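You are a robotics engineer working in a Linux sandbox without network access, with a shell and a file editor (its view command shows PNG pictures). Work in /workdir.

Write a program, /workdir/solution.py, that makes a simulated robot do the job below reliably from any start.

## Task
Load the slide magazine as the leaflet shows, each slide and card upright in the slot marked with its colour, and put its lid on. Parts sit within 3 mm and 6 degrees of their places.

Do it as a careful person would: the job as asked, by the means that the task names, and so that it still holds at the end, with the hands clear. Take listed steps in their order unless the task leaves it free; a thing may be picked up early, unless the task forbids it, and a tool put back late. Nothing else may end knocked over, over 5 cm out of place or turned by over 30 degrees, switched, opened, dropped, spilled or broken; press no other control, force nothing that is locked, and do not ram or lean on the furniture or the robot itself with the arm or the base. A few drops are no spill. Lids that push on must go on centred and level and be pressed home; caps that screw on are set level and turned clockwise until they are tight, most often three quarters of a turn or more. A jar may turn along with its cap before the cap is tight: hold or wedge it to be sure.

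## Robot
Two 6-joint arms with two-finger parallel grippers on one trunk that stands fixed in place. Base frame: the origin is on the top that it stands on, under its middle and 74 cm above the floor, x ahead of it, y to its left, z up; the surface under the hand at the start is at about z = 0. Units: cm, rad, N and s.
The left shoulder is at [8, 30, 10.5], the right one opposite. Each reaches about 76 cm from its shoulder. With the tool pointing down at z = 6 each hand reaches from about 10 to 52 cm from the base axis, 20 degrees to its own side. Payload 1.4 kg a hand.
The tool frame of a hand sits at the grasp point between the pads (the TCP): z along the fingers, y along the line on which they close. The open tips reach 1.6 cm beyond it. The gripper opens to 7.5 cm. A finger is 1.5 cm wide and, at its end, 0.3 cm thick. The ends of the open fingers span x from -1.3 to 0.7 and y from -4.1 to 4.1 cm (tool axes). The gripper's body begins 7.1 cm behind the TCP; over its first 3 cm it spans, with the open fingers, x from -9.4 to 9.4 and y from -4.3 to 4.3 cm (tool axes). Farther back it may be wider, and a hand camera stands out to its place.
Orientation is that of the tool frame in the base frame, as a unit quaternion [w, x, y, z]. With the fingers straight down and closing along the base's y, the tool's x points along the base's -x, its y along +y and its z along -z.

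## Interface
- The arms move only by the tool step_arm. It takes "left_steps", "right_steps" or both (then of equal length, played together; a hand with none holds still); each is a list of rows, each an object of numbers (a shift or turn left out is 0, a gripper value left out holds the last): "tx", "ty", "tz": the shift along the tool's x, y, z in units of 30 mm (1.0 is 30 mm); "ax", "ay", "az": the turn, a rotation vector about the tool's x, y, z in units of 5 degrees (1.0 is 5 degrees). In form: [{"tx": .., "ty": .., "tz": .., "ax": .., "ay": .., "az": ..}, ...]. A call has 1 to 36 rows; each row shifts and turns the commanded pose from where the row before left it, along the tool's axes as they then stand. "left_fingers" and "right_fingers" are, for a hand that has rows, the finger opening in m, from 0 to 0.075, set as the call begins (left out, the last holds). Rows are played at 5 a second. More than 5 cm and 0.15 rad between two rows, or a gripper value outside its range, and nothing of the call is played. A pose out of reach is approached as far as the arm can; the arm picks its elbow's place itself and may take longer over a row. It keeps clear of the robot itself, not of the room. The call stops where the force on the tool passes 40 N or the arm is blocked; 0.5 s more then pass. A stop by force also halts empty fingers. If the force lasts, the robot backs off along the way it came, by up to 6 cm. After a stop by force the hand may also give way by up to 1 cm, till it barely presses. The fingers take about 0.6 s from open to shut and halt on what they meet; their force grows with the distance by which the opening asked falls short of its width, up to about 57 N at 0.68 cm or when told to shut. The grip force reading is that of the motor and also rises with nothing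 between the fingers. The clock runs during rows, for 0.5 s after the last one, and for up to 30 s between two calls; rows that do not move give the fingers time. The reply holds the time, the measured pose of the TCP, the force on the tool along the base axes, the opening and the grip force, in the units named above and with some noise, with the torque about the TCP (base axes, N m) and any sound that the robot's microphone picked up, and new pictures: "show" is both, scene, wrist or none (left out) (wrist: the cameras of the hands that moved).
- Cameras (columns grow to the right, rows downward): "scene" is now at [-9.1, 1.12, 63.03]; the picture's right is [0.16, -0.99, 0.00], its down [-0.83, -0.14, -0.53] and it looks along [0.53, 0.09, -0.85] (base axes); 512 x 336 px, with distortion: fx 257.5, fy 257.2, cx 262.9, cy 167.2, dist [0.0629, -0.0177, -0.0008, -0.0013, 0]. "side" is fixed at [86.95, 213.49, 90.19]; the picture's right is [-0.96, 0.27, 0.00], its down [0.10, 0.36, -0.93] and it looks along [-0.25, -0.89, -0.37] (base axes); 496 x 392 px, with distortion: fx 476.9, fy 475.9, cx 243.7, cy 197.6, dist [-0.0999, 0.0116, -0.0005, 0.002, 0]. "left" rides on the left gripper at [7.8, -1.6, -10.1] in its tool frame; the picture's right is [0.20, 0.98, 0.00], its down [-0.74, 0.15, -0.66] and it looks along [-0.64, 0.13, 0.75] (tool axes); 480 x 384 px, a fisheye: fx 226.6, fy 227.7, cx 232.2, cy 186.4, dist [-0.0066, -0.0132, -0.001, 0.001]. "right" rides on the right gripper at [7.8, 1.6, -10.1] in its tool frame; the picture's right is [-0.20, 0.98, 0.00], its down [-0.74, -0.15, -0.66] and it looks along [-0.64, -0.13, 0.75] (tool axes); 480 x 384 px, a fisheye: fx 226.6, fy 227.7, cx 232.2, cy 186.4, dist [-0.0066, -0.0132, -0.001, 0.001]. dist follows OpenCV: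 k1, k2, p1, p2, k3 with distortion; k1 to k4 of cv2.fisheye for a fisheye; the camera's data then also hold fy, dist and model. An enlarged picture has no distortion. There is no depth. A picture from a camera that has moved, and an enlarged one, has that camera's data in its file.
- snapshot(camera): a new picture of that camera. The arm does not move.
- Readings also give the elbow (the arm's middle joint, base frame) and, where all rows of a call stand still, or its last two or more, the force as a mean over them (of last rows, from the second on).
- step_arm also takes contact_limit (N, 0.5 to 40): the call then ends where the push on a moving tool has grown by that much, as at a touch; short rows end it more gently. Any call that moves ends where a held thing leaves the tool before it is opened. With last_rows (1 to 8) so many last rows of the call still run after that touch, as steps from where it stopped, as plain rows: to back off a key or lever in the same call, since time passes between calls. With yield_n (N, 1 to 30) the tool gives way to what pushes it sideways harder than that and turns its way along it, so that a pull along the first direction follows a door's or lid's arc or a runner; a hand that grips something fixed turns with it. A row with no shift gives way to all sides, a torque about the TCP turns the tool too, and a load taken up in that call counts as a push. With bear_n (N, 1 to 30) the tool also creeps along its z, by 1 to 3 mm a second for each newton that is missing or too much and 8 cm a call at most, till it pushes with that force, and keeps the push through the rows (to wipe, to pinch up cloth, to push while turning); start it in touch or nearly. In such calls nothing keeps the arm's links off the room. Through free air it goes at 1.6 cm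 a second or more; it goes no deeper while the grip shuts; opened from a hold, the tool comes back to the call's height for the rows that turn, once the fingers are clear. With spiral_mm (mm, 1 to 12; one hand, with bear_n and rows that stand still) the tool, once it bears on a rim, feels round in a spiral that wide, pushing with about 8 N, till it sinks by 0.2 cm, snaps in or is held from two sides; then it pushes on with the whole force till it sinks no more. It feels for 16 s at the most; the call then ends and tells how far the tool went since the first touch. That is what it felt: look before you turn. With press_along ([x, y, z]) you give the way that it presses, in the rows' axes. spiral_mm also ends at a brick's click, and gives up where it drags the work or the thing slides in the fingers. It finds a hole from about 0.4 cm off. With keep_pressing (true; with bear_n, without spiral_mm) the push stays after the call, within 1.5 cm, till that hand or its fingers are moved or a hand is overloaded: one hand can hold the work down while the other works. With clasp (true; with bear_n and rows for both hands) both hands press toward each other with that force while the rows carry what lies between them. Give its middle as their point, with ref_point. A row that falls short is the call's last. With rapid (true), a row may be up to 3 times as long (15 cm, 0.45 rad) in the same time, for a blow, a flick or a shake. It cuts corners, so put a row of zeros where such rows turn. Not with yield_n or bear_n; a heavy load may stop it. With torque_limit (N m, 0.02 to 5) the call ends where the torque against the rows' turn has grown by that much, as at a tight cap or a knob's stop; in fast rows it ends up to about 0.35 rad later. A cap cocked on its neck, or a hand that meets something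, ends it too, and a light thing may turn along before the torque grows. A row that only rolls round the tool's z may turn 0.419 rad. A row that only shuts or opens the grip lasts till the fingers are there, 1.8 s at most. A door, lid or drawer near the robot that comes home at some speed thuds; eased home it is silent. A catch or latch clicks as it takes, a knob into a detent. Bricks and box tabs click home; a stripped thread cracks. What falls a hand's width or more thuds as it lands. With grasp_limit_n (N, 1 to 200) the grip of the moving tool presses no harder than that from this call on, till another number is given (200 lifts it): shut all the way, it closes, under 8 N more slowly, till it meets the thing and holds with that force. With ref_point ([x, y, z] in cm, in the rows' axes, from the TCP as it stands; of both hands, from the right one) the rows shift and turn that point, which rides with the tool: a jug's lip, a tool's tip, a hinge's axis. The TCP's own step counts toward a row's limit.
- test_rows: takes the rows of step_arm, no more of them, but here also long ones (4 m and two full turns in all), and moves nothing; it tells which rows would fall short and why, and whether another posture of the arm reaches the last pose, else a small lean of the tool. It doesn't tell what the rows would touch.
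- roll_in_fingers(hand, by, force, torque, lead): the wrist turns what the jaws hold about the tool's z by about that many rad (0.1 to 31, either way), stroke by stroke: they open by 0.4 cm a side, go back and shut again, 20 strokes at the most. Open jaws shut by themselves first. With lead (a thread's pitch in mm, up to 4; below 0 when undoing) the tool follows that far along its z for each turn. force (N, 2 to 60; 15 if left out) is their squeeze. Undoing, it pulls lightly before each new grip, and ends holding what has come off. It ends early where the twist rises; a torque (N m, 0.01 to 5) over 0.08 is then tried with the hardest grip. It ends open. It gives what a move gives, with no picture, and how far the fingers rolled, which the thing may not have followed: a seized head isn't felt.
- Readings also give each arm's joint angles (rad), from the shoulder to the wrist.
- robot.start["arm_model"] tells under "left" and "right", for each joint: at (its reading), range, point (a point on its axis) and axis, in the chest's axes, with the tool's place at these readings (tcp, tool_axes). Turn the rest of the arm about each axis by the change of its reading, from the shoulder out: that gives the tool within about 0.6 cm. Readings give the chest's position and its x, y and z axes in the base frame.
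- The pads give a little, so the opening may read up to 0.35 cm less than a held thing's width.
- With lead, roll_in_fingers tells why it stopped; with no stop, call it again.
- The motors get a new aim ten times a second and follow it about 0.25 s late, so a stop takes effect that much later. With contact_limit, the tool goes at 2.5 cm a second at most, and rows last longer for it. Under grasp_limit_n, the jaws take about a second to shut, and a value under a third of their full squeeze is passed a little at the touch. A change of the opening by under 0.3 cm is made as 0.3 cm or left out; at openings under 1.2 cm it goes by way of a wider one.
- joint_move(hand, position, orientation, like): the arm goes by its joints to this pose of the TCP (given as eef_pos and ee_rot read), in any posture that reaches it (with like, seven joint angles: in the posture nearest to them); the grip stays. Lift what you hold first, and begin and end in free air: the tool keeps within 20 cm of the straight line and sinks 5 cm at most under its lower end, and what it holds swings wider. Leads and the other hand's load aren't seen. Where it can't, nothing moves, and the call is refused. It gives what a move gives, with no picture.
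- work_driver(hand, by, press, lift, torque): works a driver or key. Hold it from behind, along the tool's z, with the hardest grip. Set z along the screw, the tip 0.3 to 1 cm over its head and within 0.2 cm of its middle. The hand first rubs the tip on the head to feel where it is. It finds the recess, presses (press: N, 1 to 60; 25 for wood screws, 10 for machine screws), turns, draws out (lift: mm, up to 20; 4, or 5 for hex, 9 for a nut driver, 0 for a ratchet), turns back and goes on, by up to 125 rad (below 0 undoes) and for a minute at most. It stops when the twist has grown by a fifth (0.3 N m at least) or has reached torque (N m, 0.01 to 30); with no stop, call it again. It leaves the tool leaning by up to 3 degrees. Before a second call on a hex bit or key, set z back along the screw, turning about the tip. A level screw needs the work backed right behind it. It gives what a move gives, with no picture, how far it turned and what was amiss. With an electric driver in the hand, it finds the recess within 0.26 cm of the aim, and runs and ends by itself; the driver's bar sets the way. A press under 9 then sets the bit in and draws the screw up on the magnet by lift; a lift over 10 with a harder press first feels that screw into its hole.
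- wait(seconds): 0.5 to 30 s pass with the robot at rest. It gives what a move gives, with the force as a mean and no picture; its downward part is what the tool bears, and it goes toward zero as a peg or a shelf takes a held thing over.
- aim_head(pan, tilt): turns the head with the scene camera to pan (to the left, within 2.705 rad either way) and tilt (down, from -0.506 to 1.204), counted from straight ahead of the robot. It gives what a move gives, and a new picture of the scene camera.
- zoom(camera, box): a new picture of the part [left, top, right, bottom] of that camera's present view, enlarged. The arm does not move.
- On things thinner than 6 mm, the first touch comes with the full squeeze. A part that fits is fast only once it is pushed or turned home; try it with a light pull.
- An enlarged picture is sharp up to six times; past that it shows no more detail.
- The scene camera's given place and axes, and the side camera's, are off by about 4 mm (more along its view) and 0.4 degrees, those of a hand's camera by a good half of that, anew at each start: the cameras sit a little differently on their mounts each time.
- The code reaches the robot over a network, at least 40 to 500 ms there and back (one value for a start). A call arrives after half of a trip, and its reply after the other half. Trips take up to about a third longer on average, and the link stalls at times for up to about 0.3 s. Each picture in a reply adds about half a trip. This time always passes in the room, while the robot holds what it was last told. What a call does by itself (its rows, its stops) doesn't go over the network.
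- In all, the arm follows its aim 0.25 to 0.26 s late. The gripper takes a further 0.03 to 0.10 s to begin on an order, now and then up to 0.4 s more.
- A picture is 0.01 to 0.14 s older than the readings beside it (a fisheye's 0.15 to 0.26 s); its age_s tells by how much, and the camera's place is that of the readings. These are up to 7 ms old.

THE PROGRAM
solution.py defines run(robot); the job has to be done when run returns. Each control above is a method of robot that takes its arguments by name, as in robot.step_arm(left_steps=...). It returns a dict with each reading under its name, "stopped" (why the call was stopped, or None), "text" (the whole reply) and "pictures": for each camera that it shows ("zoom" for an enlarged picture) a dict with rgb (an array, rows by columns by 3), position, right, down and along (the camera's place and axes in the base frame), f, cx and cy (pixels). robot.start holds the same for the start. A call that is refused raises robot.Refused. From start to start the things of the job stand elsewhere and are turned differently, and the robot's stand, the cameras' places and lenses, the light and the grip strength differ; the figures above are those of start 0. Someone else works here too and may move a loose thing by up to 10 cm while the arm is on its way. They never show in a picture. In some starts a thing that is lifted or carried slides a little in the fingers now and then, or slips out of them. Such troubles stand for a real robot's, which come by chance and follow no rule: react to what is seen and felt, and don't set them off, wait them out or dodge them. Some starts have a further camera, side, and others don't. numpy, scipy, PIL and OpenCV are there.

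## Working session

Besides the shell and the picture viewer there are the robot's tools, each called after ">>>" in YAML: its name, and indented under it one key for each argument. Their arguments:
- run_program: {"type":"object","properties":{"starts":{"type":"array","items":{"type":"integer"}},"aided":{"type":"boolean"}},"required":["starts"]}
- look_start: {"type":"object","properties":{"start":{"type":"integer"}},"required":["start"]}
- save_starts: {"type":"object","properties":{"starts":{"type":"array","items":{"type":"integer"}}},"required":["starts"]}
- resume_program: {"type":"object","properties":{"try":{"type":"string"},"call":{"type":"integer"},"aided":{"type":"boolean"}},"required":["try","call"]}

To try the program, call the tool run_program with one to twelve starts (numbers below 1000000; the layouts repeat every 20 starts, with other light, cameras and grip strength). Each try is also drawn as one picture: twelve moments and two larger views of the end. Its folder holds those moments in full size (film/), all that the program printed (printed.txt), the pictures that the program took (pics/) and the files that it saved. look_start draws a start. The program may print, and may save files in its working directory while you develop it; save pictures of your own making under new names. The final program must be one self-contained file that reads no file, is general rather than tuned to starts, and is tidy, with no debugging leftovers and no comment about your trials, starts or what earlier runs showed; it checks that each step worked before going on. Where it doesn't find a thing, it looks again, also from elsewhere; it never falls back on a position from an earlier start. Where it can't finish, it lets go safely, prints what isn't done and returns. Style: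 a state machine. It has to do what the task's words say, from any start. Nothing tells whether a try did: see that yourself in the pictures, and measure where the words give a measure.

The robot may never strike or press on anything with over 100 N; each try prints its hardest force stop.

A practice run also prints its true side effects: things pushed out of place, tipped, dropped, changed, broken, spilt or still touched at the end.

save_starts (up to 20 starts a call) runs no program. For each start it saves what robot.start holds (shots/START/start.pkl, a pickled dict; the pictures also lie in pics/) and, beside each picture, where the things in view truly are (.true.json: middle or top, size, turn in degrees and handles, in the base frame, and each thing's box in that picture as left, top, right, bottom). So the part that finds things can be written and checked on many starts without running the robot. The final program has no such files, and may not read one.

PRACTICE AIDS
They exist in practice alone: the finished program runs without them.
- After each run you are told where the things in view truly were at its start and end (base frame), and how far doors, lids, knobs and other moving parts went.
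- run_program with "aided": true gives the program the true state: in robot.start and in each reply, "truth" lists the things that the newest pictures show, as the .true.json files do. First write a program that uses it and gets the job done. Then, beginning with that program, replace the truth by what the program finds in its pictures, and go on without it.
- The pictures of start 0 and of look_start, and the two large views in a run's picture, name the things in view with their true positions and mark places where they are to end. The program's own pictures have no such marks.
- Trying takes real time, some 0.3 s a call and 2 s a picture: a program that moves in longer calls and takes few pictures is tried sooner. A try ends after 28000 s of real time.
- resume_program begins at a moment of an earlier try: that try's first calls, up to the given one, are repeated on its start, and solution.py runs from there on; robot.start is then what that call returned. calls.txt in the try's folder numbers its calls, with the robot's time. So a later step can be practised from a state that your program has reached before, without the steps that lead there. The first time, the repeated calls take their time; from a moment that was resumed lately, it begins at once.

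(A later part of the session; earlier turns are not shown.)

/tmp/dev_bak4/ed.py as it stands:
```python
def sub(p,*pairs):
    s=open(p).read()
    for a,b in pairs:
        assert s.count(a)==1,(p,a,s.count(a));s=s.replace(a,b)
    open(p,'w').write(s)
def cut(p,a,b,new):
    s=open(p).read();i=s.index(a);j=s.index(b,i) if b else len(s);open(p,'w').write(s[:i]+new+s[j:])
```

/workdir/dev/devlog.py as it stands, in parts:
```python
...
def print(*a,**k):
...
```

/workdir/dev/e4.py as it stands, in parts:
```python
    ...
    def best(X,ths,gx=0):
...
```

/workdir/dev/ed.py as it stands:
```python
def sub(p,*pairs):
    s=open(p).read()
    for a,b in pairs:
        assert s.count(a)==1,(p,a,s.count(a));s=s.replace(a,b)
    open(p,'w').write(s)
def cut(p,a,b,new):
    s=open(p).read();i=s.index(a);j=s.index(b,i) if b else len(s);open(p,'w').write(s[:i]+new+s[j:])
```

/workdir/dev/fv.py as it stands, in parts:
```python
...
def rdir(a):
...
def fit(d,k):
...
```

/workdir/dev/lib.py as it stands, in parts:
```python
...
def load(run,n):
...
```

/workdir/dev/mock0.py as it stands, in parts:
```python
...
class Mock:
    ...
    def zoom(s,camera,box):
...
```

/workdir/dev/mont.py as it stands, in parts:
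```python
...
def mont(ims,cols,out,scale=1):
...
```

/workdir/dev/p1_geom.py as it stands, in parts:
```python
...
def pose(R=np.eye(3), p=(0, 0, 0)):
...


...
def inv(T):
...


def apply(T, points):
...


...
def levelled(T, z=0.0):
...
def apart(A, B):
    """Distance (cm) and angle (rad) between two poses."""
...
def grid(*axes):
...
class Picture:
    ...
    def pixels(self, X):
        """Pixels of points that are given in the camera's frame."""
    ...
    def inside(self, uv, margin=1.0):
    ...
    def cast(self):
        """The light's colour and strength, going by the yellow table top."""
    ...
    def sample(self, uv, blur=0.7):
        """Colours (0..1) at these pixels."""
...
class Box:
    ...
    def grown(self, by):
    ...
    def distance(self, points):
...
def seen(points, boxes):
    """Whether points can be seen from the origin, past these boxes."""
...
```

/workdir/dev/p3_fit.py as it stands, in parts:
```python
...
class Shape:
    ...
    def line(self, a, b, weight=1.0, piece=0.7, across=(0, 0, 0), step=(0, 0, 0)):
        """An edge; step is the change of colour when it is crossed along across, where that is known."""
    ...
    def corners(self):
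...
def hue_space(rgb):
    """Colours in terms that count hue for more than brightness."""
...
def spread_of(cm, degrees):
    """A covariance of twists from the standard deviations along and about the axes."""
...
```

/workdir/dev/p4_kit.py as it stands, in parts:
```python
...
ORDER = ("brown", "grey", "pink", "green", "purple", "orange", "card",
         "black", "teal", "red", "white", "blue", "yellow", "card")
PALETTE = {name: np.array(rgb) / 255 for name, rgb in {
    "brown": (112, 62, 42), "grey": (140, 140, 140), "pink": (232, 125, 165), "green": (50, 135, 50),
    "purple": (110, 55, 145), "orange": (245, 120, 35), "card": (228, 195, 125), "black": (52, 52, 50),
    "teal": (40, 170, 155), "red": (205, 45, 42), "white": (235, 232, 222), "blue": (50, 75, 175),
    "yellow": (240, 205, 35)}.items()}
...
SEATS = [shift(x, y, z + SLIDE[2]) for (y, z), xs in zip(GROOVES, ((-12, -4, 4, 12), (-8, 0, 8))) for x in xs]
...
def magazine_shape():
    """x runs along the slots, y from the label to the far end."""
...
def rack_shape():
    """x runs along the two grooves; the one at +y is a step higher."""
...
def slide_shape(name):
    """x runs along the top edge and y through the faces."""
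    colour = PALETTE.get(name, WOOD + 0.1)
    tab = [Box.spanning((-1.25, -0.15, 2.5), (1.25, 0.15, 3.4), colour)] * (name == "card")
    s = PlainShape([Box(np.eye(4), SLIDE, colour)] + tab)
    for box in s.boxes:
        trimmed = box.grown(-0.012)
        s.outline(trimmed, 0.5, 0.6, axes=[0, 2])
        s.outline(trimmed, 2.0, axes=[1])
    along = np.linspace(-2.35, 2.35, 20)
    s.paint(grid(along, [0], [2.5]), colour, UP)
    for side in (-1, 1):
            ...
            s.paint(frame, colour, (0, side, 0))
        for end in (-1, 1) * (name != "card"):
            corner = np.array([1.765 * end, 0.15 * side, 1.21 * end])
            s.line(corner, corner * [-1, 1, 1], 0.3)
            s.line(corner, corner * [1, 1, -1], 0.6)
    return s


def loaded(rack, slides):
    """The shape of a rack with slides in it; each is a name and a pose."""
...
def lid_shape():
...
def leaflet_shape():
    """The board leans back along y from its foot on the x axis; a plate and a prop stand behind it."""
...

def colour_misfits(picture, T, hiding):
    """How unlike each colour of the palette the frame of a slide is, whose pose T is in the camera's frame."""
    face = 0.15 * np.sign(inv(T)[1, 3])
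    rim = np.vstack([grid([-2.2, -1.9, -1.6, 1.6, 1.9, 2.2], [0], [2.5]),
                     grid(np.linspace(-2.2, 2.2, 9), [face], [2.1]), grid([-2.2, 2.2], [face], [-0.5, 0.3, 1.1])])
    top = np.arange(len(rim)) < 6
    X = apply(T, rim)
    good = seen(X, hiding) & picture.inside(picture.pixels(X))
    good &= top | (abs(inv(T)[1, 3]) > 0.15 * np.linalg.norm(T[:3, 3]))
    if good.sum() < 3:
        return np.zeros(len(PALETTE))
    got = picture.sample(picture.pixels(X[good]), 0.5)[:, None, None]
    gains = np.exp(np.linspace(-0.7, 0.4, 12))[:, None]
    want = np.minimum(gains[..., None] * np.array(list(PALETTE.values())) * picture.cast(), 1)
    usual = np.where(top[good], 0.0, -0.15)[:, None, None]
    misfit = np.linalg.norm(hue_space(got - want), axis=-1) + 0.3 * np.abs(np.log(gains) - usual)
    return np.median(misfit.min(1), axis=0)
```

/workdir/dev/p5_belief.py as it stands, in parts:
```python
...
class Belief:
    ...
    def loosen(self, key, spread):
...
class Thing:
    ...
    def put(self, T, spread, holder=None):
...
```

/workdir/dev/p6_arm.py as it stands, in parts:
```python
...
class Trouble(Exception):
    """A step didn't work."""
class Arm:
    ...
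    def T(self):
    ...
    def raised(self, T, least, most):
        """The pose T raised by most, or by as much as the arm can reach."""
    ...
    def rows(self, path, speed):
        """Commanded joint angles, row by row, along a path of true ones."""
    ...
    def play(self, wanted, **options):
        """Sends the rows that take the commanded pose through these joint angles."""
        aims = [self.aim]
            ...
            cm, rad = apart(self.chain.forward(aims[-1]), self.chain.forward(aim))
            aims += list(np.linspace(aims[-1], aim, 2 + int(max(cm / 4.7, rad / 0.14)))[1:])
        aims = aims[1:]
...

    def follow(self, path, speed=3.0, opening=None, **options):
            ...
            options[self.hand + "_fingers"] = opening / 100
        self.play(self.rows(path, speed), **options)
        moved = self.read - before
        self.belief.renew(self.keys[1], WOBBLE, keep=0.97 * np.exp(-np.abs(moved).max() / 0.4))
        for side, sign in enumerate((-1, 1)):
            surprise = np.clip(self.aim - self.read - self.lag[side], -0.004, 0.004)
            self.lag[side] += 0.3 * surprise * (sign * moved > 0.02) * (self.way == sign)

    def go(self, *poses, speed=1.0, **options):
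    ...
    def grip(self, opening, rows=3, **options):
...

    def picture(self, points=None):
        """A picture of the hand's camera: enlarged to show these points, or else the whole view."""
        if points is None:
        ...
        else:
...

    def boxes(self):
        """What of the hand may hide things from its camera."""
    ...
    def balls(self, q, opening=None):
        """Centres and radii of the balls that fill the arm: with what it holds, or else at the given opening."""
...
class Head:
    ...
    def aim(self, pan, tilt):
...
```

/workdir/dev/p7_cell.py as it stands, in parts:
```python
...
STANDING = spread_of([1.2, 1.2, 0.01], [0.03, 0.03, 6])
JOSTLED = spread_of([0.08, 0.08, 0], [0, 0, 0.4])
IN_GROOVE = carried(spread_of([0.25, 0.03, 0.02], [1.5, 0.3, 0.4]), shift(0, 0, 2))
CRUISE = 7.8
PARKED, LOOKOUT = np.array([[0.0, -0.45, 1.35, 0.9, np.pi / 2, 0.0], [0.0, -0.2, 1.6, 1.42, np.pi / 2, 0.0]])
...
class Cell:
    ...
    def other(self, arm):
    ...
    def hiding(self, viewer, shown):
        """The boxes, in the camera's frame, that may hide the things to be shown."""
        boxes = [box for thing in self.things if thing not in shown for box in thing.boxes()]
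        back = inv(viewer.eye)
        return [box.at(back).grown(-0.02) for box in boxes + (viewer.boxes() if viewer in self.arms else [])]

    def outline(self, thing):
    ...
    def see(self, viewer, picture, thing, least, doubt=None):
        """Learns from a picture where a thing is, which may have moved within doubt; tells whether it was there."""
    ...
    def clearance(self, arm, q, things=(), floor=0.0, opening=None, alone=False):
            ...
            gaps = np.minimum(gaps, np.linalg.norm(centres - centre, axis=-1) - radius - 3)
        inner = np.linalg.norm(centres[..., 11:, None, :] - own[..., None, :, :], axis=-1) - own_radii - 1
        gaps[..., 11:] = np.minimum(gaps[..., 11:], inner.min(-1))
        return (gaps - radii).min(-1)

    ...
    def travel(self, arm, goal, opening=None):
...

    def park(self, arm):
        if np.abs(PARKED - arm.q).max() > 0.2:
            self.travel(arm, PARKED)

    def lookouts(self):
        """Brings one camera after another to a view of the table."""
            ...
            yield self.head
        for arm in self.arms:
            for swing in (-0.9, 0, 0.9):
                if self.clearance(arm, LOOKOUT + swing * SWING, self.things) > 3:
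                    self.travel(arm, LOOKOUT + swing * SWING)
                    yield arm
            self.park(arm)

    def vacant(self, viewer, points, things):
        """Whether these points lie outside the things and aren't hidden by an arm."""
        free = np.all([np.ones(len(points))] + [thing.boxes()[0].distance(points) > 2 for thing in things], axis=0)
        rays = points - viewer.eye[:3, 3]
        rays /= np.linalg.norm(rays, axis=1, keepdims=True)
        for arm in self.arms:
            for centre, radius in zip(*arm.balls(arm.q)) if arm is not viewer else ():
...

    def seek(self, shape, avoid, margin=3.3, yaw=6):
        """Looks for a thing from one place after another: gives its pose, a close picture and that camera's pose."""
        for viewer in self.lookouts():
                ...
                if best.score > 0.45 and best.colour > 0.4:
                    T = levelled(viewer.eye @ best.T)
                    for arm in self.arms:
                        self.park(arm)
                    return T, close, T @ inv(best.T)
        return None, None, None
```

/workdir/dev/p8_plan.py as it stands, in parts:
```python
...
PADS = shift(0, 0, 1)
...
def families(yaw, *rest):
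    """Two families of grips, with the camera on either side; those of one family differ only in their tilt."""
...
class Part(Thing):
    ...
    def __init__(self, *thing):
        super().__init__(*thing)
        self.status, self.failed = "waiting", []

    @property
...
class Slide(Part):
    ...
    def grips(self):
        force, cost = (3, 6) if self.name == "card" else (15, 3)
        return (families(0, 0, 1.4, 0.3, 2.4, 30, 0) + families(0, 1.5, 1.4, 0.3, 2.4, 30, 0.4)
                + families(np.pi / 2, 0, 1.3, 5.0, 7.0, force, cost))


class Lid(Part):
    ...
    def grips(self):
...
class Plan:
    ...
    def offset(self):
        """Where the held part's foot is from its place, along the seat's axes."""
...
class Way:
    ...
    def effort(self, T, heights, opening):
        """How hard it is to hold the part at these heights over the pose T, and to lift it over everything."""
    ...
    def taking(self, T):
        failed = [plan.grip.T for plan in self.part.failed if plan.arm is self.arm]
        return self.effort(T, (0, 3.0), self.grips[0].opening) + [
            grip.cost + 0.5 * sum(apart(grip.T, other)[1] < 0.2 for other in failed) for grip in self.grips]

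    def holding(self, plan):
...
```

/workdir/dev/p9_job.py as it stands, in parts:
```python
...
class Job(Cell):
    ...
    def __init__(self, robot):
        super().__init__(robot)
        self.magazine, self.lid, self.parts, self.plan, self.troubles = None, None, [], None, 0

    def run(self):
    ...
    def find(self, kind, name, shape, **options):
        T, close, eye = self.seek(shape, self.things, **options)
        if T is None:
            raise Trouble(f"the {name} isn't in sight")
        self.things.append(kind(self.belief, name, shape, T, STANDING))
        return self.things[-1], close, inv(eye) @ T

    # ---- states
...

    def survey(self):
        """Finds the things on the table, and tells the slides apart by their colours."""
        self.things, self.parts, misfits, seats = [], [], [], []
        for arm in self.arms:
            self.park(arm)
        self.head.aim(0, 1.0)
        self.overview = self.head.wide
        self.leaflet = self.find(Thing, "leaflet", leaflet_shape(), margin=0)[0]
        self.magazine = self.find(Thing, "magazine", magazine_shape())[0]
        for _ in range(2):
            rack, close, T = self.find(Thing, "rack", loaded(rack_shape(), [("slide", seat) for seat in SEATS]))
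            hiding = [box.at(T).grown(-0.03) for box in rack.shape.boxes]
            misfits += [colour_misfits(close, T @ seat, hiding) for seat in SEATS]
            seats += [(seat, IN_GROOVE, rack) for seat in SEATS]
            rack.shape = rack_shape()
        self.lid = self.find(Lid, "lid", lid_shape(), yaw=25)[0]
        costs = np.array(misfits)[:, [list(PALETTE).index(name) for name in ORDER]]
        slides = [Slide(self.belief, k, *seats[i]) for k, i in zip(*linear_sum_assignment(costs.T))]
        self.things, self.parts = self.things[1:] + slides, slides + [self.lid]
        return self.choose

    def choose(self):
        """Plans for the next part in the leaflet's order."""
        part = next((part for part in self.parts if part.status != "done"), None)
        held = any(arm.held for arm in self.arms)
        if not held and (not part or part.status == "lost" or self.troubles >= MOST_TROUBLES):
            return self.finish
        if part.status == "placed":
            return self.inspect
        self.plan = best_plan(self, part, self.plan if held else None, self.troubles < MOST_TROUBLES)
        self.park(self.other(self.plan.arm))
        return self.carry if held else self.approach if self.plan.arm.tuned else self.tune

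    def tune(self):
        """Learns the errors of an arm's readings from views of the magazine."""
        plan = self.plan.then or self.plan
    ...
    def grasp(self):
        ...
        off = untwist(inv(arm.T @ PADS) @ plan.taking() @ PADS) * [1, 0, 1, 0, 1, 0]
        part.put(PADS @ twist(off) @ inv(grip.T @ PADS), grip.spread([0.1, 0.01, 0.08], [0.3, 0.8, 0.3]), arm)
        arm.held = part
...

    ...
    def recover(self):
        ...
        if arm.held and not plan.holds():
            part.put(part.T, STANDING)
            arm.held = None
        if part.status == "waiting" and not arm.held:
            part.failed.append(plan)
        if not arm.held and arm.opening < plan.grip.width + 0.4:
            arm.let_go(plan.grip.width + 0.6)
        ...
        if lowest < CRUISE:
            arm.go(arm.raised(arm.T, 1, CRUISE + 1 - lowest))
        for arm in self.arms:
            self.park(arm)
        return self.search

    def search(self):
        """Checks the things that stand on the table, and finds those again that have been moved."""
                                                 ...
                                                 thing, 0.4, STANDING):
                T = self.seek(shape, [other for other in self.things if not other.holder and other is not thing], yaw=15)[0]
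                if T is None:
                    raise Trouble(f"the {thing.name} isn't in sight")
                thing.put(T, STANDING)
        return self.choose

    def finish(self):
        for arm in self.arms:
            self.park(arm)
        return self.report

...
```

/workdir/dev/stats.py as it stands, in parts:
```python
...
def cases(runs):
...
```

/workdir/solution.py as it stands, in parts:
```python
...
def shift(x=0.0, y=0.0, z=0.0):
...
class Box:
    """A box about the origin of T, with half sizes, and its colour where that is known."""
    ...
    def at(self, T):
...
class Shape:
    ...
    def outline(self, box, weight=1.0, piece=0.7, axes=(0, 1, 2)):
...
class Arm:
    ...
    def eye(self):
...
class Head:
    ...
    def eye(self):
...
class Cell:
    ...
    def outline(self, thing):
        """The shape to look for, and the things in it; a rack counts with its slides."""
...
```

View /workdir/v/a.png

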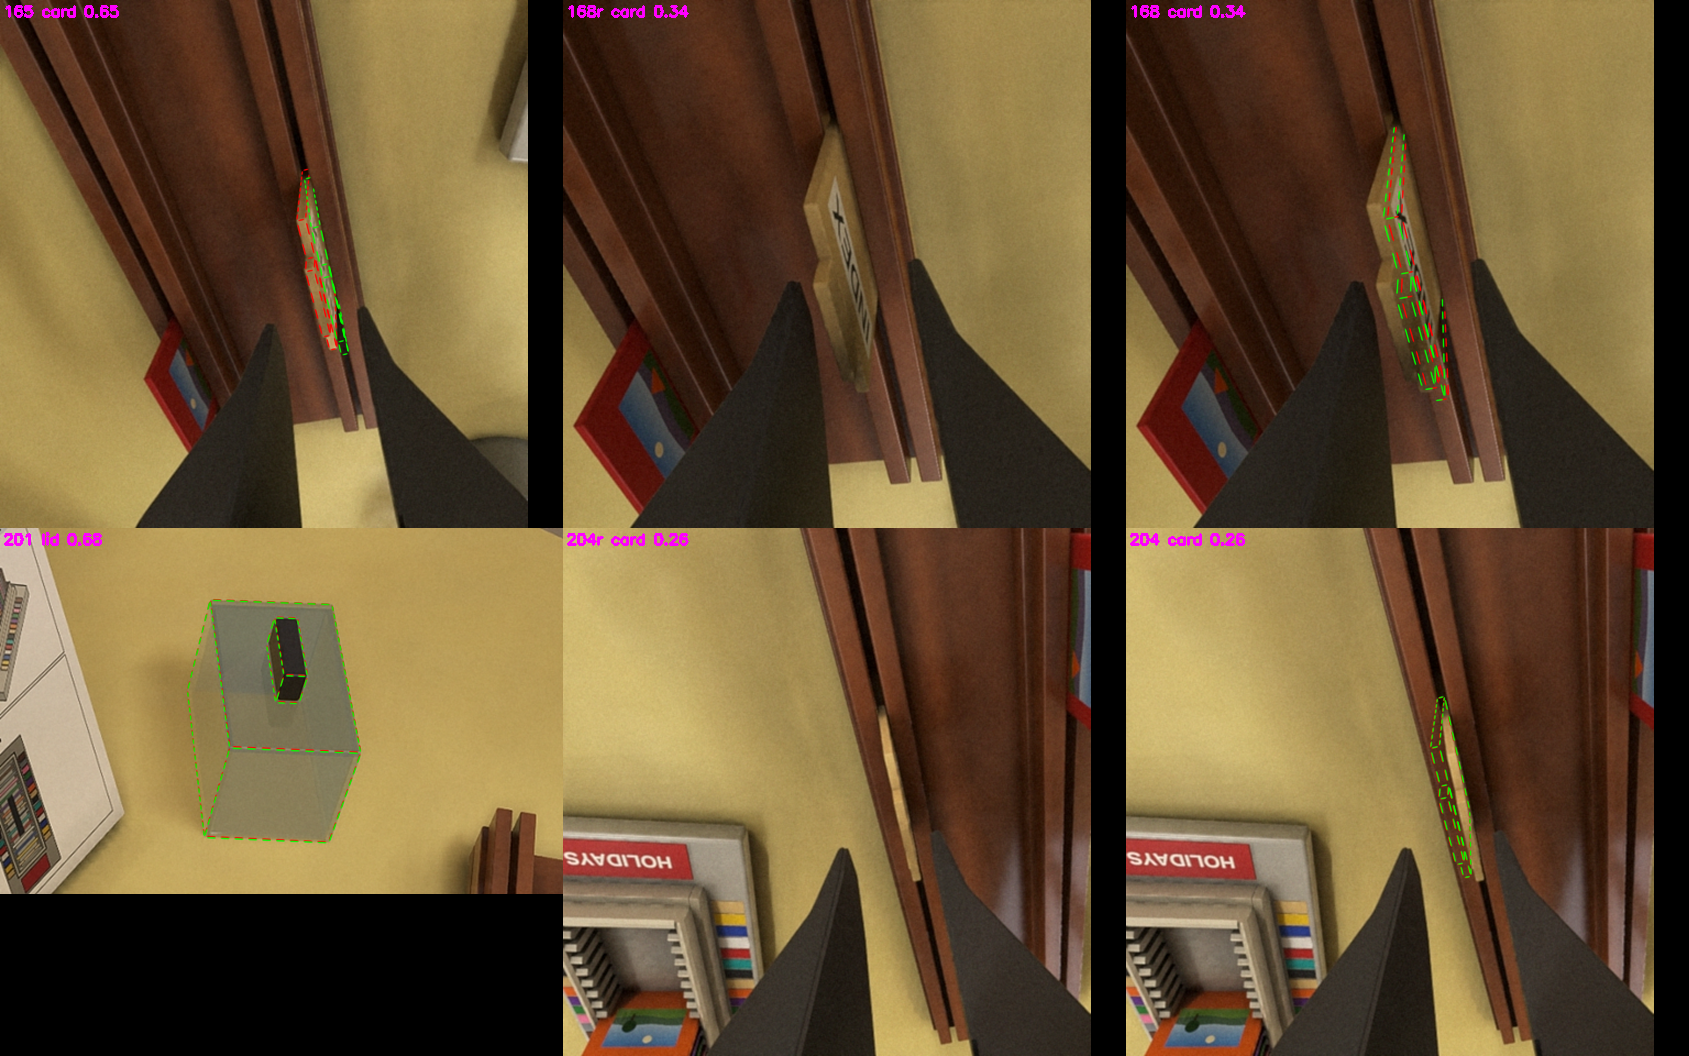

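```bash
cd /workdir/dev; cat > lab.py <<'EOF'
from stats import *
ims=[];lean=[]
runs=[f"{int(d.split('/')[-1][:3])}:{d.split('start')[-1]}" for d in sorted(glob.glob('/workdir/runs/02[34]_*'))]
for r,k,st,name in cases(runs):
    if name in PALETTE and st=='APPROACH':
        z=np.load(f'{rdir(r)}/fits/{k:04d}.npz');lean.append((name=='card',*vec(inv(z['T'])@z['fit'])))
    if name=='card' and st in('INSPECT','CARRY') and len(ims)<8:
        z=fit(rdir(r),k);T=z['fit'];e=inv(T)[:3,3]
        if abs(e[1])/np.linalg.norm(e)<.3 or z['score']<.6: continue
        g=grid(np.linspace(3.6,-2.6,311),np.linspace(-3,3,301));P=np.c_[g[:,1],np.full(len(g),.15*np.sign(e[1])),g[:,0]]
        im=(z['pic'].sample(z['pic'].pixels(apply(T,P)),.5).reshape(311,301,3)[...,::-1]*255).astype(np.uint8).copy()
        for v in range(-2,4): cv2.line(im,(0,int((3.6-v)*50)),(12,int((3.6-v)*50)),(0,0,255),1);cv2.line(im,(int((v+3)*50),0),(int((v+3)*50),12),(0,0,255),1)
        ims.append(im)
mont(ims,4,'/workdir/v/a.png');L=np.array(lean)
for c in(0,1): print(c,(L[:,0]==c).sum(),np.percentile(np.abs(L[L[:,0]==c][:,1:]),[50,90,98,100],axis=0).round(2))
EOF
python3 lab.py
```

```text
Traceback (most recent call last):
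  File "/workdir/dev/lab.py", line 14, in <module>
    mont(ims,4,'/workdir/v/a.png');L=np.array(lean)
    ~~~~^^^^^^^^^^^^^^^^^^^^^^^^^^
  File "/workdir/dev/mont.py", line 3, in mont
    h=max(i.shape[0] for i in ims);w=max(i.shape[1] for i in ims)
ValueError: max() iterable argument is empty
```

View /workdir/v/a.png

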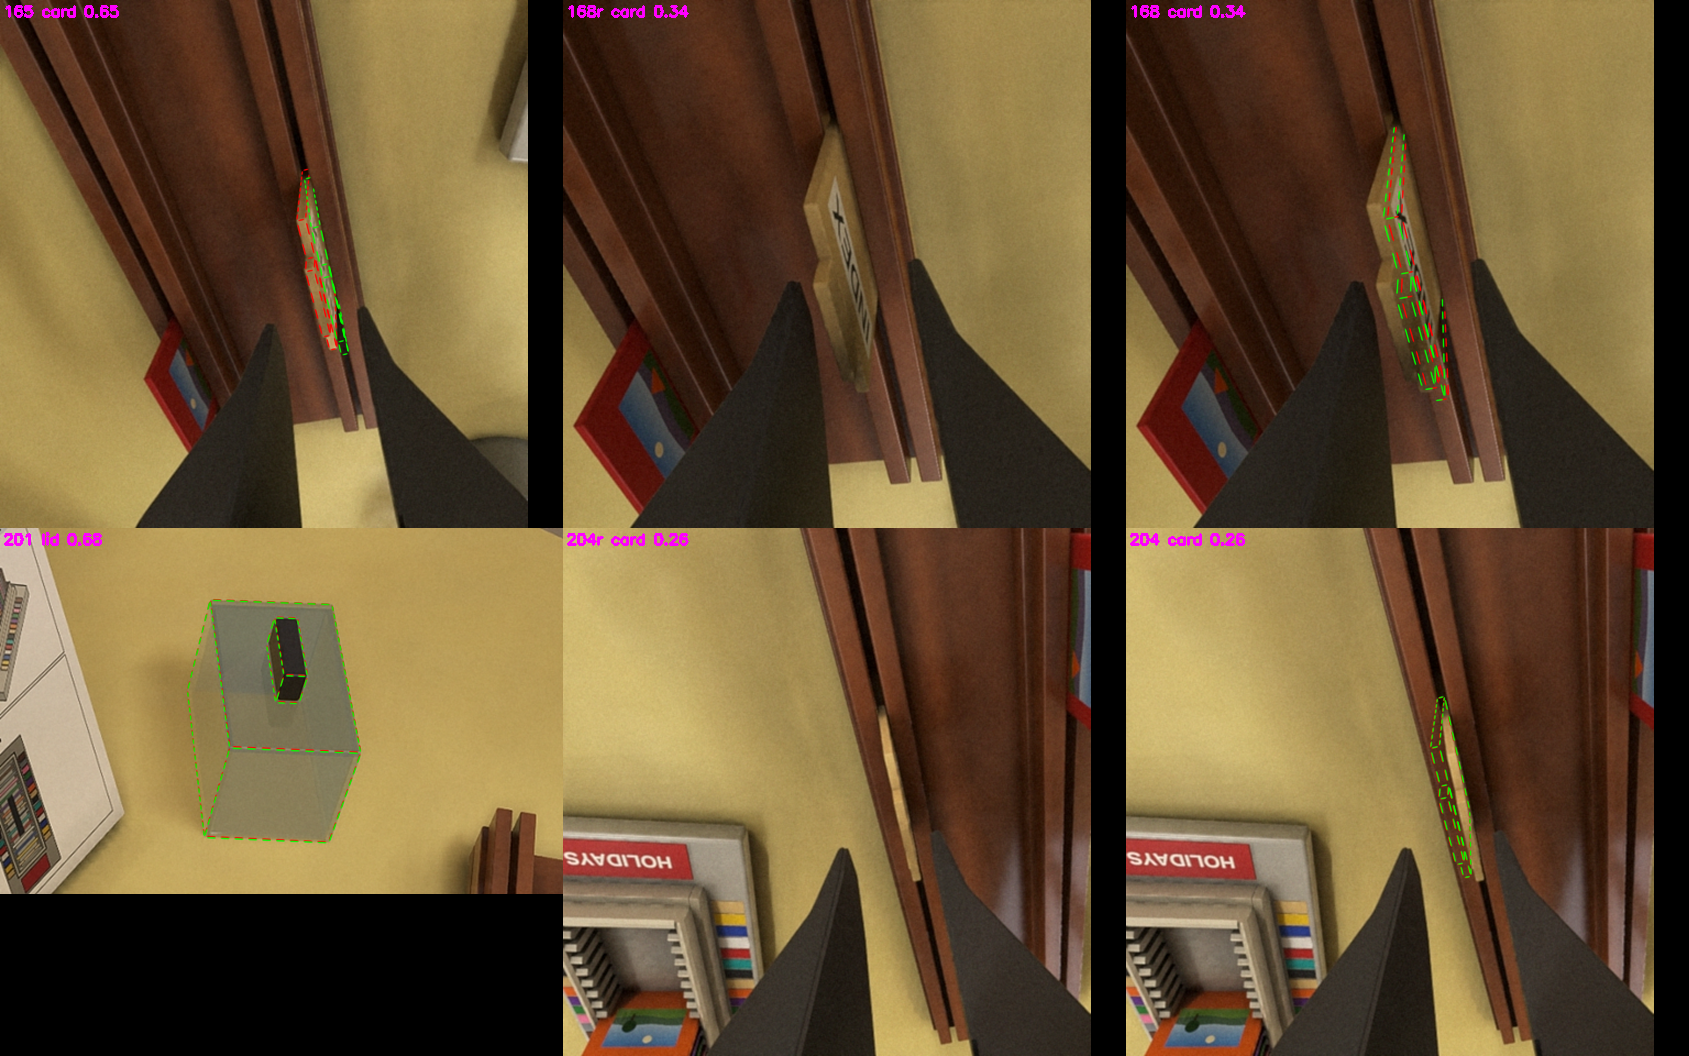

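```bash
cd /workdir/dev; sed -i 's/np.linalg.norm(e)<.3 or/np.linalg.norm(e)<.2 or/; s/and len(ims)<8/and len(ims)<12/' lab.py; python3 lab.py
```

```text
0 219 [[0.03 0.01 0.   0.16 0.04 0.05]
 [0.09 0.03 0.01 0.48 0.09 0.12]
 [0.14 0.05 0.01 0.75 0.11 0.18]
 [0.17 0.1  0.02 2.12 0.11 0.23]]
1 40 [[0.04 0.01 0.   0.22 0.01 0.05]
 [0.13 0.05 0.01 0.48 0.05 0.11]
 [0.37 0.21 0.03 4.49 0.15 0.15]
 [0.56 0.24 0.08 5.23 0.39 0.19]]
```

View /workdir/v/a.png

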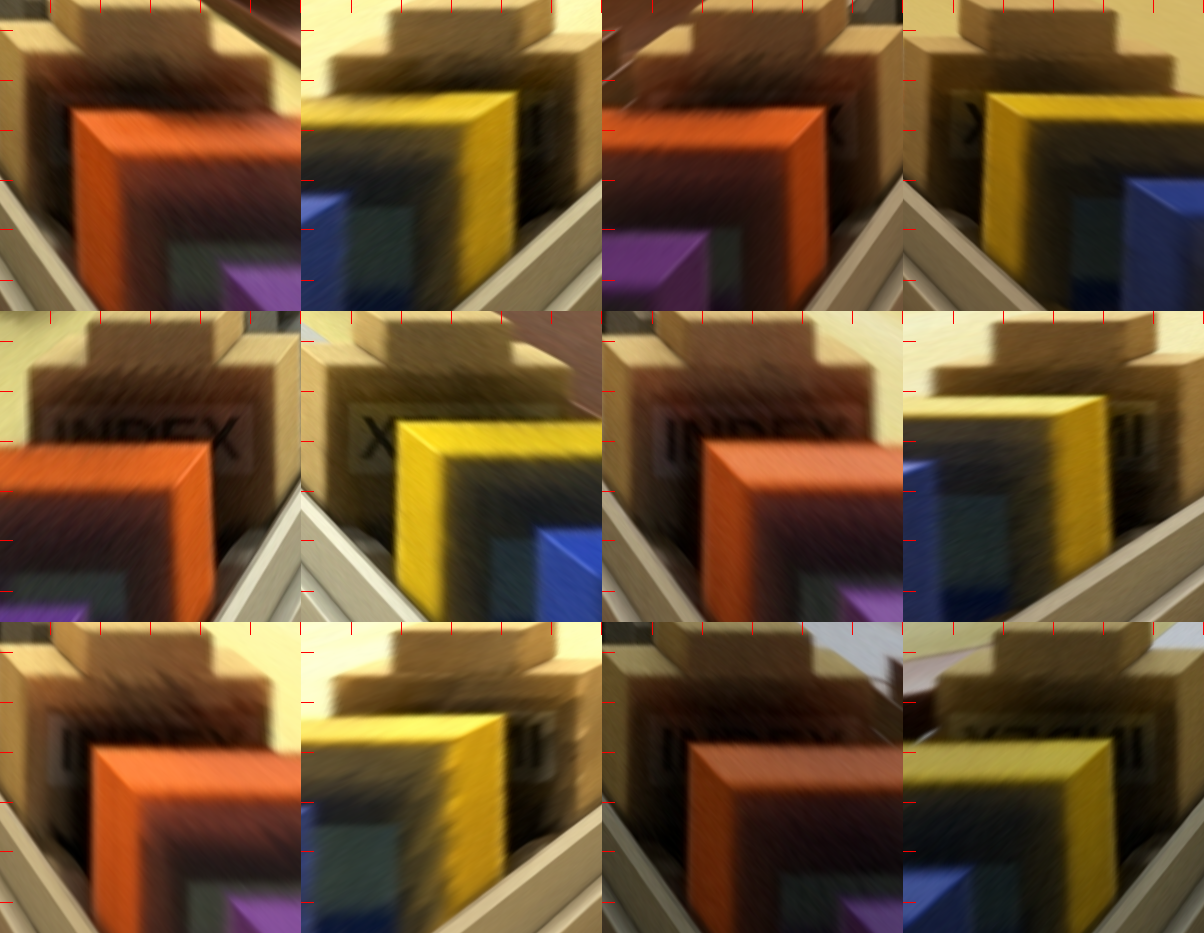

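```bash
cd /workdir/dev; cat > e9.py <<'EOF'
from ed import *
sub('p4_kit.py',
('''        for end in (-1, 1) * (name != "card"):
            corner = np.array([1.765 * end, 0.15 * side, 1.21 * end])
            s.line(corner, corner * [-1, 1, 1], 0.3)
            s.line(corner, corner * [1, 1, -1], 0.6)
''','''        s.outline(window.at(shift(0, 0.15 * side)), 0.15, axes=[0])
        s.outline(window.at(shift(0, 0.15 * side)), 0.3, axes=[2])
'''),
('''    along = np.linspace(-2.35, 2.35, 20)
''','''    window = Box(shift(0, 0, 1.05), (2.05, 0, 0.7)) if tab else Box(np.eye(4), (1.765, 0, 1.21))
    along = np.linspace(-2.35, 2.35, 20)
'''))
EOF
cat > /tmp/z.py <<'EOF'
def run(robot):
    for cam,W,H in(("left",480,384),("scene",512,336)):
        for box in ([0,0,24,24],[0,0,W,24],[0,0,24,H],[W-24,H-24,W,H],[0,0,W,H],[0,100,24,H],[0,H-24,200,H],[W-24,0,W,150],[100,100,124,300],[100,100,400,124],[0,0,W,H-1],[W-30,H-200,W,H]):
            try:
                p=robot.zoom(camera=cam,box=box)["pictures"]["zoom"];print(cam,box,p["rgb"].shape,round(p["f"]))
            except robot.Refused as e: print(cam,box,"REFUSED",e)
EOF
cp /tmp/z.py /workdir/solution.py; sed -n '/^\[322 /,/^\[348 /p' /workdir/runs/024_start1002/log.txt | cut -c1-200 | head -20; sed -n 335,350p /workdir/runs/024_start1002/calls.txt | tr '\n' ';'
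```

```text
[322 716s]     route 0.0s len 1.65/1.65 floor [6.6 7.4] 6.6 things 6.6
[322 716s] REFUSED step_arm row 1 steps farther than a row can; nothing moved
[322 716s] PRINT Trouble: row 1 steps farther than a row can; nothing moved
[322 716s] RECOVER left card op=4.95 off=[  2.69  -0.72  42.7  -63.22  -4.22  -2.49]
[322 716s]     route 0.0s len 2.03/2.03 floor [ 6.6 11.1] 6.2 things 6.2
[323 720s] SEARCH left card op=4.95 off=[  3.54  -0.88  42.38 -62.43  -0.68  -2.19]
[325 723s]   #243   magazine s=0.06 c=-0.06 n=196 d=[-0.06 -0.08 -0.02 -0.05  0.03 -0.01] sd=[0.21 0.2  0.13] x2=0
[325 723s]   #244 W magazine s=0.12 c=-0.00 n=193 d=[-1.35 -0.43  0.01  0.    0.03 -2.82] sd=[1.22 1.22 0.13] x2=2
[338 746s]     route 0.0s len 1.70/1.70 floor [9.3 7.4] 7.4 things 7.4
[343 753s]     route 0.0s len 2.23/2.23 floor [9.3 7.4] 7.4 things 7.4
[347 757s] REFUSED zoom the op, or a key or number that it needs
[347 757s] PRINT Trouble: the op, or a key or number that it needs
[347 757s] RECOVER left card op=4.95 off=[  1.96  -0.83  42.51 -63.16   1.13  -5.56]
[347 757s]     route 0.0s len 2.22/2.22 floor [ 9.4 11.1] 9.4 things 10.7
[347 757s] REFUSED step_arm row 1 steps farther than a row can; nothing moved
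[347 757s] PRINT Trouble: row 1 steps farther than a row can; nothing moved
[347 757s] RECOVER left card op=4.95 off=[  1.96  -0.83  42.51 -63.16   1.13  -5.56]
[347 757s]     route 0.0s len 2.22/2.22 floor [ 9.4 11.1] 9.4 things 10.7
[347 757s] REFUSED step_arm row 1 steps farther than a row can; nothing moved
[347 757s] PRINT Trouble: row 1 steps farther than a row can; nothing moved
335 745.6 s aim_head;336 748.1 s zoom;337 749.7 s zoom;338 751.2 s zoom;339 753.4 s step_arm;340 753.7 s snapshot;341 755.0 s zoom;342 755.4 s zoom;343 755.8 s zoom;344 756.9 s step_arm;345 757.2 s snapshot;346 758.5 s zoom;347 759.0 s zoom;
```

>>> run_program:
  starts: [0]
  aided: true

```text
start 0: the program ran to its end; ended at 5 s after 24 calls; force stops 0; side effects: none; picture: runs/025_start0/film.png
truly, at the start (base frame, cm): slide magazine middle [36.6, 18.8, 1.9], turned -133.0 degrees; index card middle [11.4, -4.8, 3.8], turned -136.0 degrees; yellow slide middle [23.0, 6.2, 3.3], turned -136.0 degrees; blue slide middle [17.2, 0.7, 3.3], turned -136.0 degrees; white slide middle [24.6, -1.3, 4.5], turned -136.0 degrees; red slide middle [65.6, 32.6, 4.5], turned -151.0 degrees; teal slide middle [30.4, 4.2, 4.5], turned -136.0 degrees; black slide middle [28.7, 11.8, 3.3], turned -136.0 degrees; index card middle [58.9, 36.5, 3.8], turned -151.0 degrees; orange slide middle [65.9, 40.3, 3.3], turned -151.0 degrees; purple slide middle [18.8, -6.8, 4.5], turned -136.0 degrees; green slide middle [51.9, 32.6, 3.3], turned -151.0 degrees; pink slide middle [51.6, 24.9, 4.5], turned -151.0 degrees; grey slide middle [58.6, 28.8, 4.5], turned -151.0 degrees; brown slide middle [44.9, 28.7, 3.3], turned -151.0 degrees; magazine lid middle [29.6, -13.2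, 3.6], turned 132.0 degrees
truly, at the end (base frame, cm): slide magazine middle [36.6, 18.8, 1.9], turned -133.0 degrees; index card middle [11.4, -4.8, 3.8], turned -136.0 degrees; yellow slide middle [23.0, 6.2, 3.3], turned -136.0 degrees; blue slide middle [17.2, 0.7, 3.3], turned -136.0 degrees; white slide middle [24.6, -1.3, 4.5], turned -136.0 degrees; red slide middle [65.6, 32.6, 4.5], turned -151.0 degrees; teal slide middle [30.4, 4.2, 4.5], turned -136.0 degrees; black slide middle [28.7, 11.8, 3.3], turned -136.0 degrees; index card middle [58.9, 36.5, 3.8], turned -151.0 degrees; orange slide middle [65.9, 40.3, 3.3], turned -151.0 degrees; purple slide middle [18.8, -6.8, 4.5], turned -136.0 degrees; green slide middle [51.9, 32.6, 3.3], turned -151.0 degrees; pink slide middle [51.6, 24.9, 4.5], turned -151.0 degrees; grey slide middle [58.6, 28.8, 4.5], turned -151.0 degrees; brown slide middle [44.9, 28.7, 3.3], turned -151.0 degrees; magazine lid middle [29.6, -13.2, 3.6], turned 132.0 degrees
left [0, 0, 24, 24] (480, 480, 3) 1791
left [0, 0, 480, 24] (480, 480, 3) 112
left [0, 0, 24, 384] (480, 480, 3) 112
left [456, 360, 480, 384] REFUSED the op, or a key or number that it needs
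left [0, 0, 480, 384] (480, 480, 3) 112
left [0, 100, 24, 384] (480, 480, 3) 112
left [0, 360, 200, 384] (480, 480, 3) 245
left [456, 0, 480, 150] (480, 480, 3) 255
left [100, 100, 124, 300] (480, 480, 3) 438
left [100, 100, 400, 124] (480, 480, 3) 282
left [0, 0, 480, 383] (480, 480, 3) 112
left [450, 184, 480, 384] (480, 480, 3) 155
scene [0, 0, 24, 24] (333, 512, 3) 3714
scene [0, 0, 512, 24] (333, 512, 3) 270
scene [0, 0, 24, 336] (333, 512, 3) 268
scene [488, 312, 512, 336] (333, 512, 3) 3701
scene [0, 0, 512, 336] (333, 512, 3) 261
scene [0, 100, 24, 336] (333, 512, 3) 380
scene [0, 312, 200, 336] (333, 512, 3) 700
scene [488, 0, 512, 150] (333, 512, 3) 598
scene [100, 100, 124, 300] (333, 512, 3) 439
scene [100, 100, 400, 124] (333, 512, 3) 449
scene [0, 0, 512, 335] (333, 512, 3) 261
scene [482, 136, 512, 336] (333, 512, 3) 446
```

```bash
cd /workdir/dev; python3 e9.py; cat > e10.py <<'EOF'
from ed import *
cut('p4_kit.py','def colour_misfits',None,'''def colour_misfits(picture, T, hiding):
    """For the spots in view on a slide's frame, how unlike each colour of the palette they are."""
    face = 0.15 * np.sign(inv(T)[1, 3])
    rim = np.vstack([grid([-2.2, -1.9, -1.6, 1.6, 1.9, 2.2], [0], [2.5]),
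                     grid(np.linspace(-2.2, 2.2, 9), [face], [2.1]), grid([-2.2, 2.2], [face], [-0.5, 0.3, 1.1])])
    top = np.arange(len(rim)) < 6
    X = apply(T, rim)
    good = seen(X, hiding) & picture.inside(picture.pixels(X))
    good &= top | (abs(inv(T)[1, 3]) > 0.15 * np.linalg.norm(T[:3, 3]))
    got = picture.sample(picture.pixels(X), 0.5)[:, None, None]
    gains = np.exp(np.linspace(-0.7, 0.4, 12))[:, None]
    want = np.minimum(gains[..., None] * np.array([PALETTE[name] for name in ORDER]) * picture.cast(), 1)
    usual = np.where(top, 0.0, -0.15)[:, None, None]
    misfit = np.linalg.norm(hue_space(got - want), axis=-1) + 0.3 * np.abs(np.log(gains) - usual)
    return list(misfit.min(1)[good])


def sort_by_colour(misfits):
    """Which of the slides goes in each slot, and by how much the next best choice falls behind."""
    costs = np.array([np.median(rows, axis=0) if len(rows) > 2 else np.zeros(len(ORDER)) for rows in misfits]).T
    slots, order = linear_sum_assignment(costs)
    totals = []
    for name, i in zip(ORDER, order):
        barred = costs.copy()
        barred[np.array(ORDER) == name, i] = 9
        totals.append(barred[linear_sum_assignment(barred)].sum())
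    return order, min(totals) - costs[slots, order].sum()
''')
sub('p6_arm.py',
("max(cm / 4.7, rad / 0.14)","max(cm / 4.2, rad / 0.13)"),
('''        self.play(self.rows(path, speed), **options)
        moved =''','''        self.play(self.rows(path, speed), **options)
        if np.abs(self.aim - self.read).max() > 0.12:
            self.in_step = False
            raise Trouble(f"the {self.hand} arm is held up")
        moved ='''),
('''    def picture(self, points=None):
        """A picture of the hand's camera''','''    def faces(self, T):
        """Whether the place T lies well within the view of the hand's camera."""
        x, y, z = (inv(self.eye) @ T)[:3, 3]
        return np.hypot(x / 1.4, y) < z

    def picture(self, points=None):
        """A picture of the hand's camera'''),
('''    def picture(self, points=None):
        """The whole view as the head''','''    def faces(self, T):
        """It can turn to any place below it."""
        return T[2, 3] < self.eye[2, 3]

    def picture(self, points=None):
        """The whole view as the head'''))
sub('p7_cell.py',
("spread_of([0.25, 0.03, 0.02], [1.5, 0.3, 0.4])","spread_of([0.16, 0.03, 0.02], [0.7, 0.3, 0.4])"),
('''        back = inv(viewer.eye)
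        return [box.at(back).grown(-0.02) for box in boxes + (viewer.boxes() if viewer in self.arms else [])]
''','''        for arm in self.arms:
            bulk = [Box(shift(*centre), [0.8 * radius] * 3) for centre, radius in zip(*arm.balls(arm.q)) if radius > 2]
            boxes += arm.boxes() if arm is viewer else bulk * (viewer is self.head)
        back = inv(viewer.eye)
        return [box.at(back).grown(-0.02) for box in boxes]
'''),
("own_radii - 1\n","own_radii - 2.2\n"),
('''[:3]:
                close =''','''[:3]:
                if not viewer.faces(T):
                    continue
                close ='''),
('''                    T = levelled(viewer.eye @ best.T)
                    for arm in self.arms:
                        self.park(arm)
                    return T, close, T @ inv(best.T)
        return None, None, None
''','''                    T = levelled(viewer.eye @ best.T)
                    self.park(*self.arms)
                    return T
        raise Trouble(f"the {name} isn't in sight")
'''),
('''def seek(self, shape, avoid, margin=3.3, yaw=6):
        """Looks for a thing from one place after another: gives its pose, a close picture and that camera's pose."""''',
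'''def seek(self, name, shape, avoid, margin=3.3, yaw=6):
        """Looks for a thing from one place after another, and gives its pose."""'''),
('''    def park(self, arm):
        if np.abs(PARKED - arm.q).max() > 0.2:
            self.travel(arm, PARKED)
''','''    def park(self, *arms):
        for arm in arms:
            if np.abs(PARKED - arm.q).max() > 0.2:
                self.travel(arm, PARKED)
'''))
cut('p7_cell.py','    def vacant','    def seek','''    def vacant(self, viewer, points, things):
        """Whether these points lie outside the things and aren't hidden by an arm."""
        return np.all([seen(apply(inv(viewer.eye), points), self.hiding(viewer, self.things))]
                      + [thing.boxes()[0].distance(points) > 2 for thing in things], axis=0)

''')
sub('p8_plan.py',
('''        self.status, self.failed = "waiting", []
''','''        self.status, self.failed, self.origin = "waiting", [], None
'''),
('''        return (families(0, 0, 1.4, 0.3, 2.4, 30, 0) + families(0, 1.5, 1.4, 0.3, 2.4, 30, 0.4)
''','''        opening = 1.3 if self.holder and self.holder.name == "magazine" else 2.4
        return (families(0, 0, 1.4, 0.3, opening, 30, 0) + families(0, 1.5, 1.4, 0.3, opening, 30, 0.4)
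'''),
('''        return self.effort(T, (0, 3.0), self.grips[0].opening) + [
            grip.cost + 0.5 * sum(apart(grip.T, other)[1] < 0.2 for other in failed) for grip in self.grips]
''','''        costs = [grip.cost + 0.5 * sum(apart(grip.T, other)[1] < 0.2 for other in failed) for grip in self.grips]
        if self.part.holder is self.cell.magazine and self.grips[0].width > 2 and self.part is not self.cell.lid:
            return np.full(len(costs), np.inf)
        return self.effort(T, (0, 3.0), self.grips[0].opening) + costs
'''))
sub('p9_job.py',
('''        T, close, eye = self.seek(shape, self.things, **options)
        if T is None:
            raise Trouble(f"the {name} isn't in sight")
        self.things.append(kind(self.belief, name, shape, T, STANDING))
        return self.things[-1], close, inv(eye) @ T
''','''        self.things.append(kind(self.belief, name, shape, self.seek(name, shape, self.things, **options), STANDING))
        return self.things[-1]
'''),
('''        self.magazine, self.lid, self.parts, self.plan, self.troubles = None, None, [], None, 0
''','''        self.magazine, self.lid, self.racks, self.parts, self.plan, self.troubles = None, None, [], [], None, 0
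'''),
('''        part.put(PADS @''','''        part.origin = part.local, part.holder
        part.put(PADS @'''),
('''            part.put(part.T, STANDING)
            arm.held = None
        if part.status == "waiting" and not arm.held:
            part.failed.append(plan)
''','''            arm.held, (T, holder) = None, part.origin
            if plan.base and np.linalg.norm(plan.offset()[:2]) < 2:
                part.status, T, holder = "placed", plan.seat, plan.base
            part.put(T, IN_GROOVE if holder else STANDING, holder)
        if part.status == "waiting" and not arm.held:
            part.failed.append(plan)
            self.belief.loosen(part, 4 * IN_GROOVE)
'''),
('''            arm.go(arm.raised(arm.T, 1, CRUISE + 1 - lowest))
        for arm in self.arms:
            self.park(arm)
''','''            arm.go(arm.raised(arm.T, 1, CRUISE + 1 - lowest))
        self.park(*self.arms)
'''),
('''                T = self.seek(shape, [other for other in self.things if not other.holder and other is not thing], yaw=15)[0]
                if T is None:
                    raise Trouble(f"the {thing.name} isn't in sight")
                thing.put(T, STANDING)
''','''                others = [other for other in self.things if not other.holder and other is not thing]
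                thing.put(self.seek(thing.name, shape, others, yaw=15), STANDING)
'''),
('''    def finish(self):
        for arm in self.arms:
            self.park(arm)
''','''    def finish(self):
        self.park(*self.arms)
'''))
cut('p9_job.py','    def survey','    def choose','''    def survey(self):
        """Finds the things on the table."""
        self.things, full = [], loaded(rack_shape(), [("slide", seat) for seat in SEATS])
        self.park(*self.arms)
        self.head.aim(0, 1.0)
        self.overview = self.head.wide
        self.leaflet = self.find(Thing, "leaflet", leaflet_shape(), margin=0)
        self.magazine = self.find(Thing, "magazine", magazine_shape())
        self.racks = [self.find(Thing, "rack", full) for _ in range(2)]
        self.lid = self.find(Lid, "lid", lid_shape(), yaw=25)
        self.things.remove(self.leaflet)
        return self.identify

    def identify(self):
        """Tells the slides apart by their colours, from one place after another while two might be mixed up."""
        misfits = {(rack, k): [] for rack in self.racks for k in range(len(SEATS))}
        for viewer in self.lookouts():
            for rack in [rack for rack in self.racks if viewer.faces(rack.T)]:
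                picture = viewer.picture(apply(rack.T, 1.15 * rack.shape.corners()))
                if self.see(viewer, picture, rack, 0.4):
                    for k, seat in enumerate(SEATS):
                        misfits[rack, k] += colour_misfits(picture, inv(viewer.eye) @ rack.T @ seat, self.hiding(viewer, []))
            order, lead = sort_by_colour(misfits.values())
            if lead > 0.12:
                break
        if lead < 0.03:
            raise Trouble("the slides can't be told apart")
        places = [(SEATS[k], IN_GROOVE, rack) for rack, k in misfits]
        slides = [Slide(self.belief, k, *places[i]) for k, i in enumerate(order)]
        self.things, self.parts = self.things + slides, slides + [self.lid]
        for rack in self.racks:
            rack.shape = rack_shape()
        return self.choose

''')
EOF
python3 e10.py; grep -n "def offset" -A4 p8_plan.py; python3 - <<'EOF'
import re,glob,numpy as np
L=[]
for f in glob.glob('/workdir/runs/02[234]_*/log.txt'):
    for l in open(f):
        m=re.search(r'lag \[(.*?)\] \[(.*?)\]',l)
        if m: L.append([abs(int(x)) for x in m[2].split()]+[f.split('/')[3]])
A=np.array([l[:6] for l in L]);print(np.percentile(A,[99,99.9,100],axis=0));print([l for l in L if max(l[:6])>70])
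EOF
```

```text
93:    def offset(self):
94-        """Where the held part's foot is from its place, along the seat's axes."""
95-        return apply(inv(self.placing() @ self.part.local) @ self.part.T, self.part.foot) - self.part.foot
96-
97-    def hover(self):
[[ 14.     40.     38.65   55.65   35.     23.   ]
 [ 45.895 335.825 183.79  197.895  49.86   35.965]
 [ 52.    384.    190.    205.     51.     38.   ]]
[[0, 63, 100, 98, 4, 20, '024_start1002'], [9, 69, 109, 121, 0, 23, '024_start1002'], [14, 79, 115, 126, 3, 33, '024_start1002'], [16, 74, 116, 128, 4, 35, '024_start1002'], [11, 70, 110, 123, 4, 29, '024_start1002'], [6, 38, 88, 95, 7, 12, '024_start1002'], [4, 39, 80, 98, 3, 7, '024_start1002'], [4, 32, 70, 102, 1, 13, '024_start1002'], [3, 24, 67, 99, 5, 9, '024_start1002'], [1, 12, 54, 95, 7, 4, '024_start1002'], [5, 99, 178, 195, 3, 1, '024_start1002'], [2, 95, 174, 193, 3, 3, '024_start1002'], [8, 104, 184, 198, 2, 11, '024_start1002'], [9, 104, 190, 205, 0, 8, '024_start1002'], [5, 102, 188, 205, 0, 9, '024_start1002'], [2, 66, 158, 180, 7, 2, '024_start1002'], [0, 43, 148, 184, 8, 3, '024_start1002'], [1, 6, 91, 179, 10, 1, '024_start1002'], [1, 384, 13, 11, 6, 1, '024_start1002'], [46, 325, 7, 18, 50, 30, '024_start1002'], [37, 331, 2, 8, 36, 33, '024_start1002'], [47, 331, 18, 9, 51, 38, '024_start1002'], [27, 336, 7, 6, 29, 30, '024_start1002'], [43, 330, 7, 7, 42, 36, '024_start1002'], [52, 336, 5, 7, 51, 37, '024_start1002']]
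```

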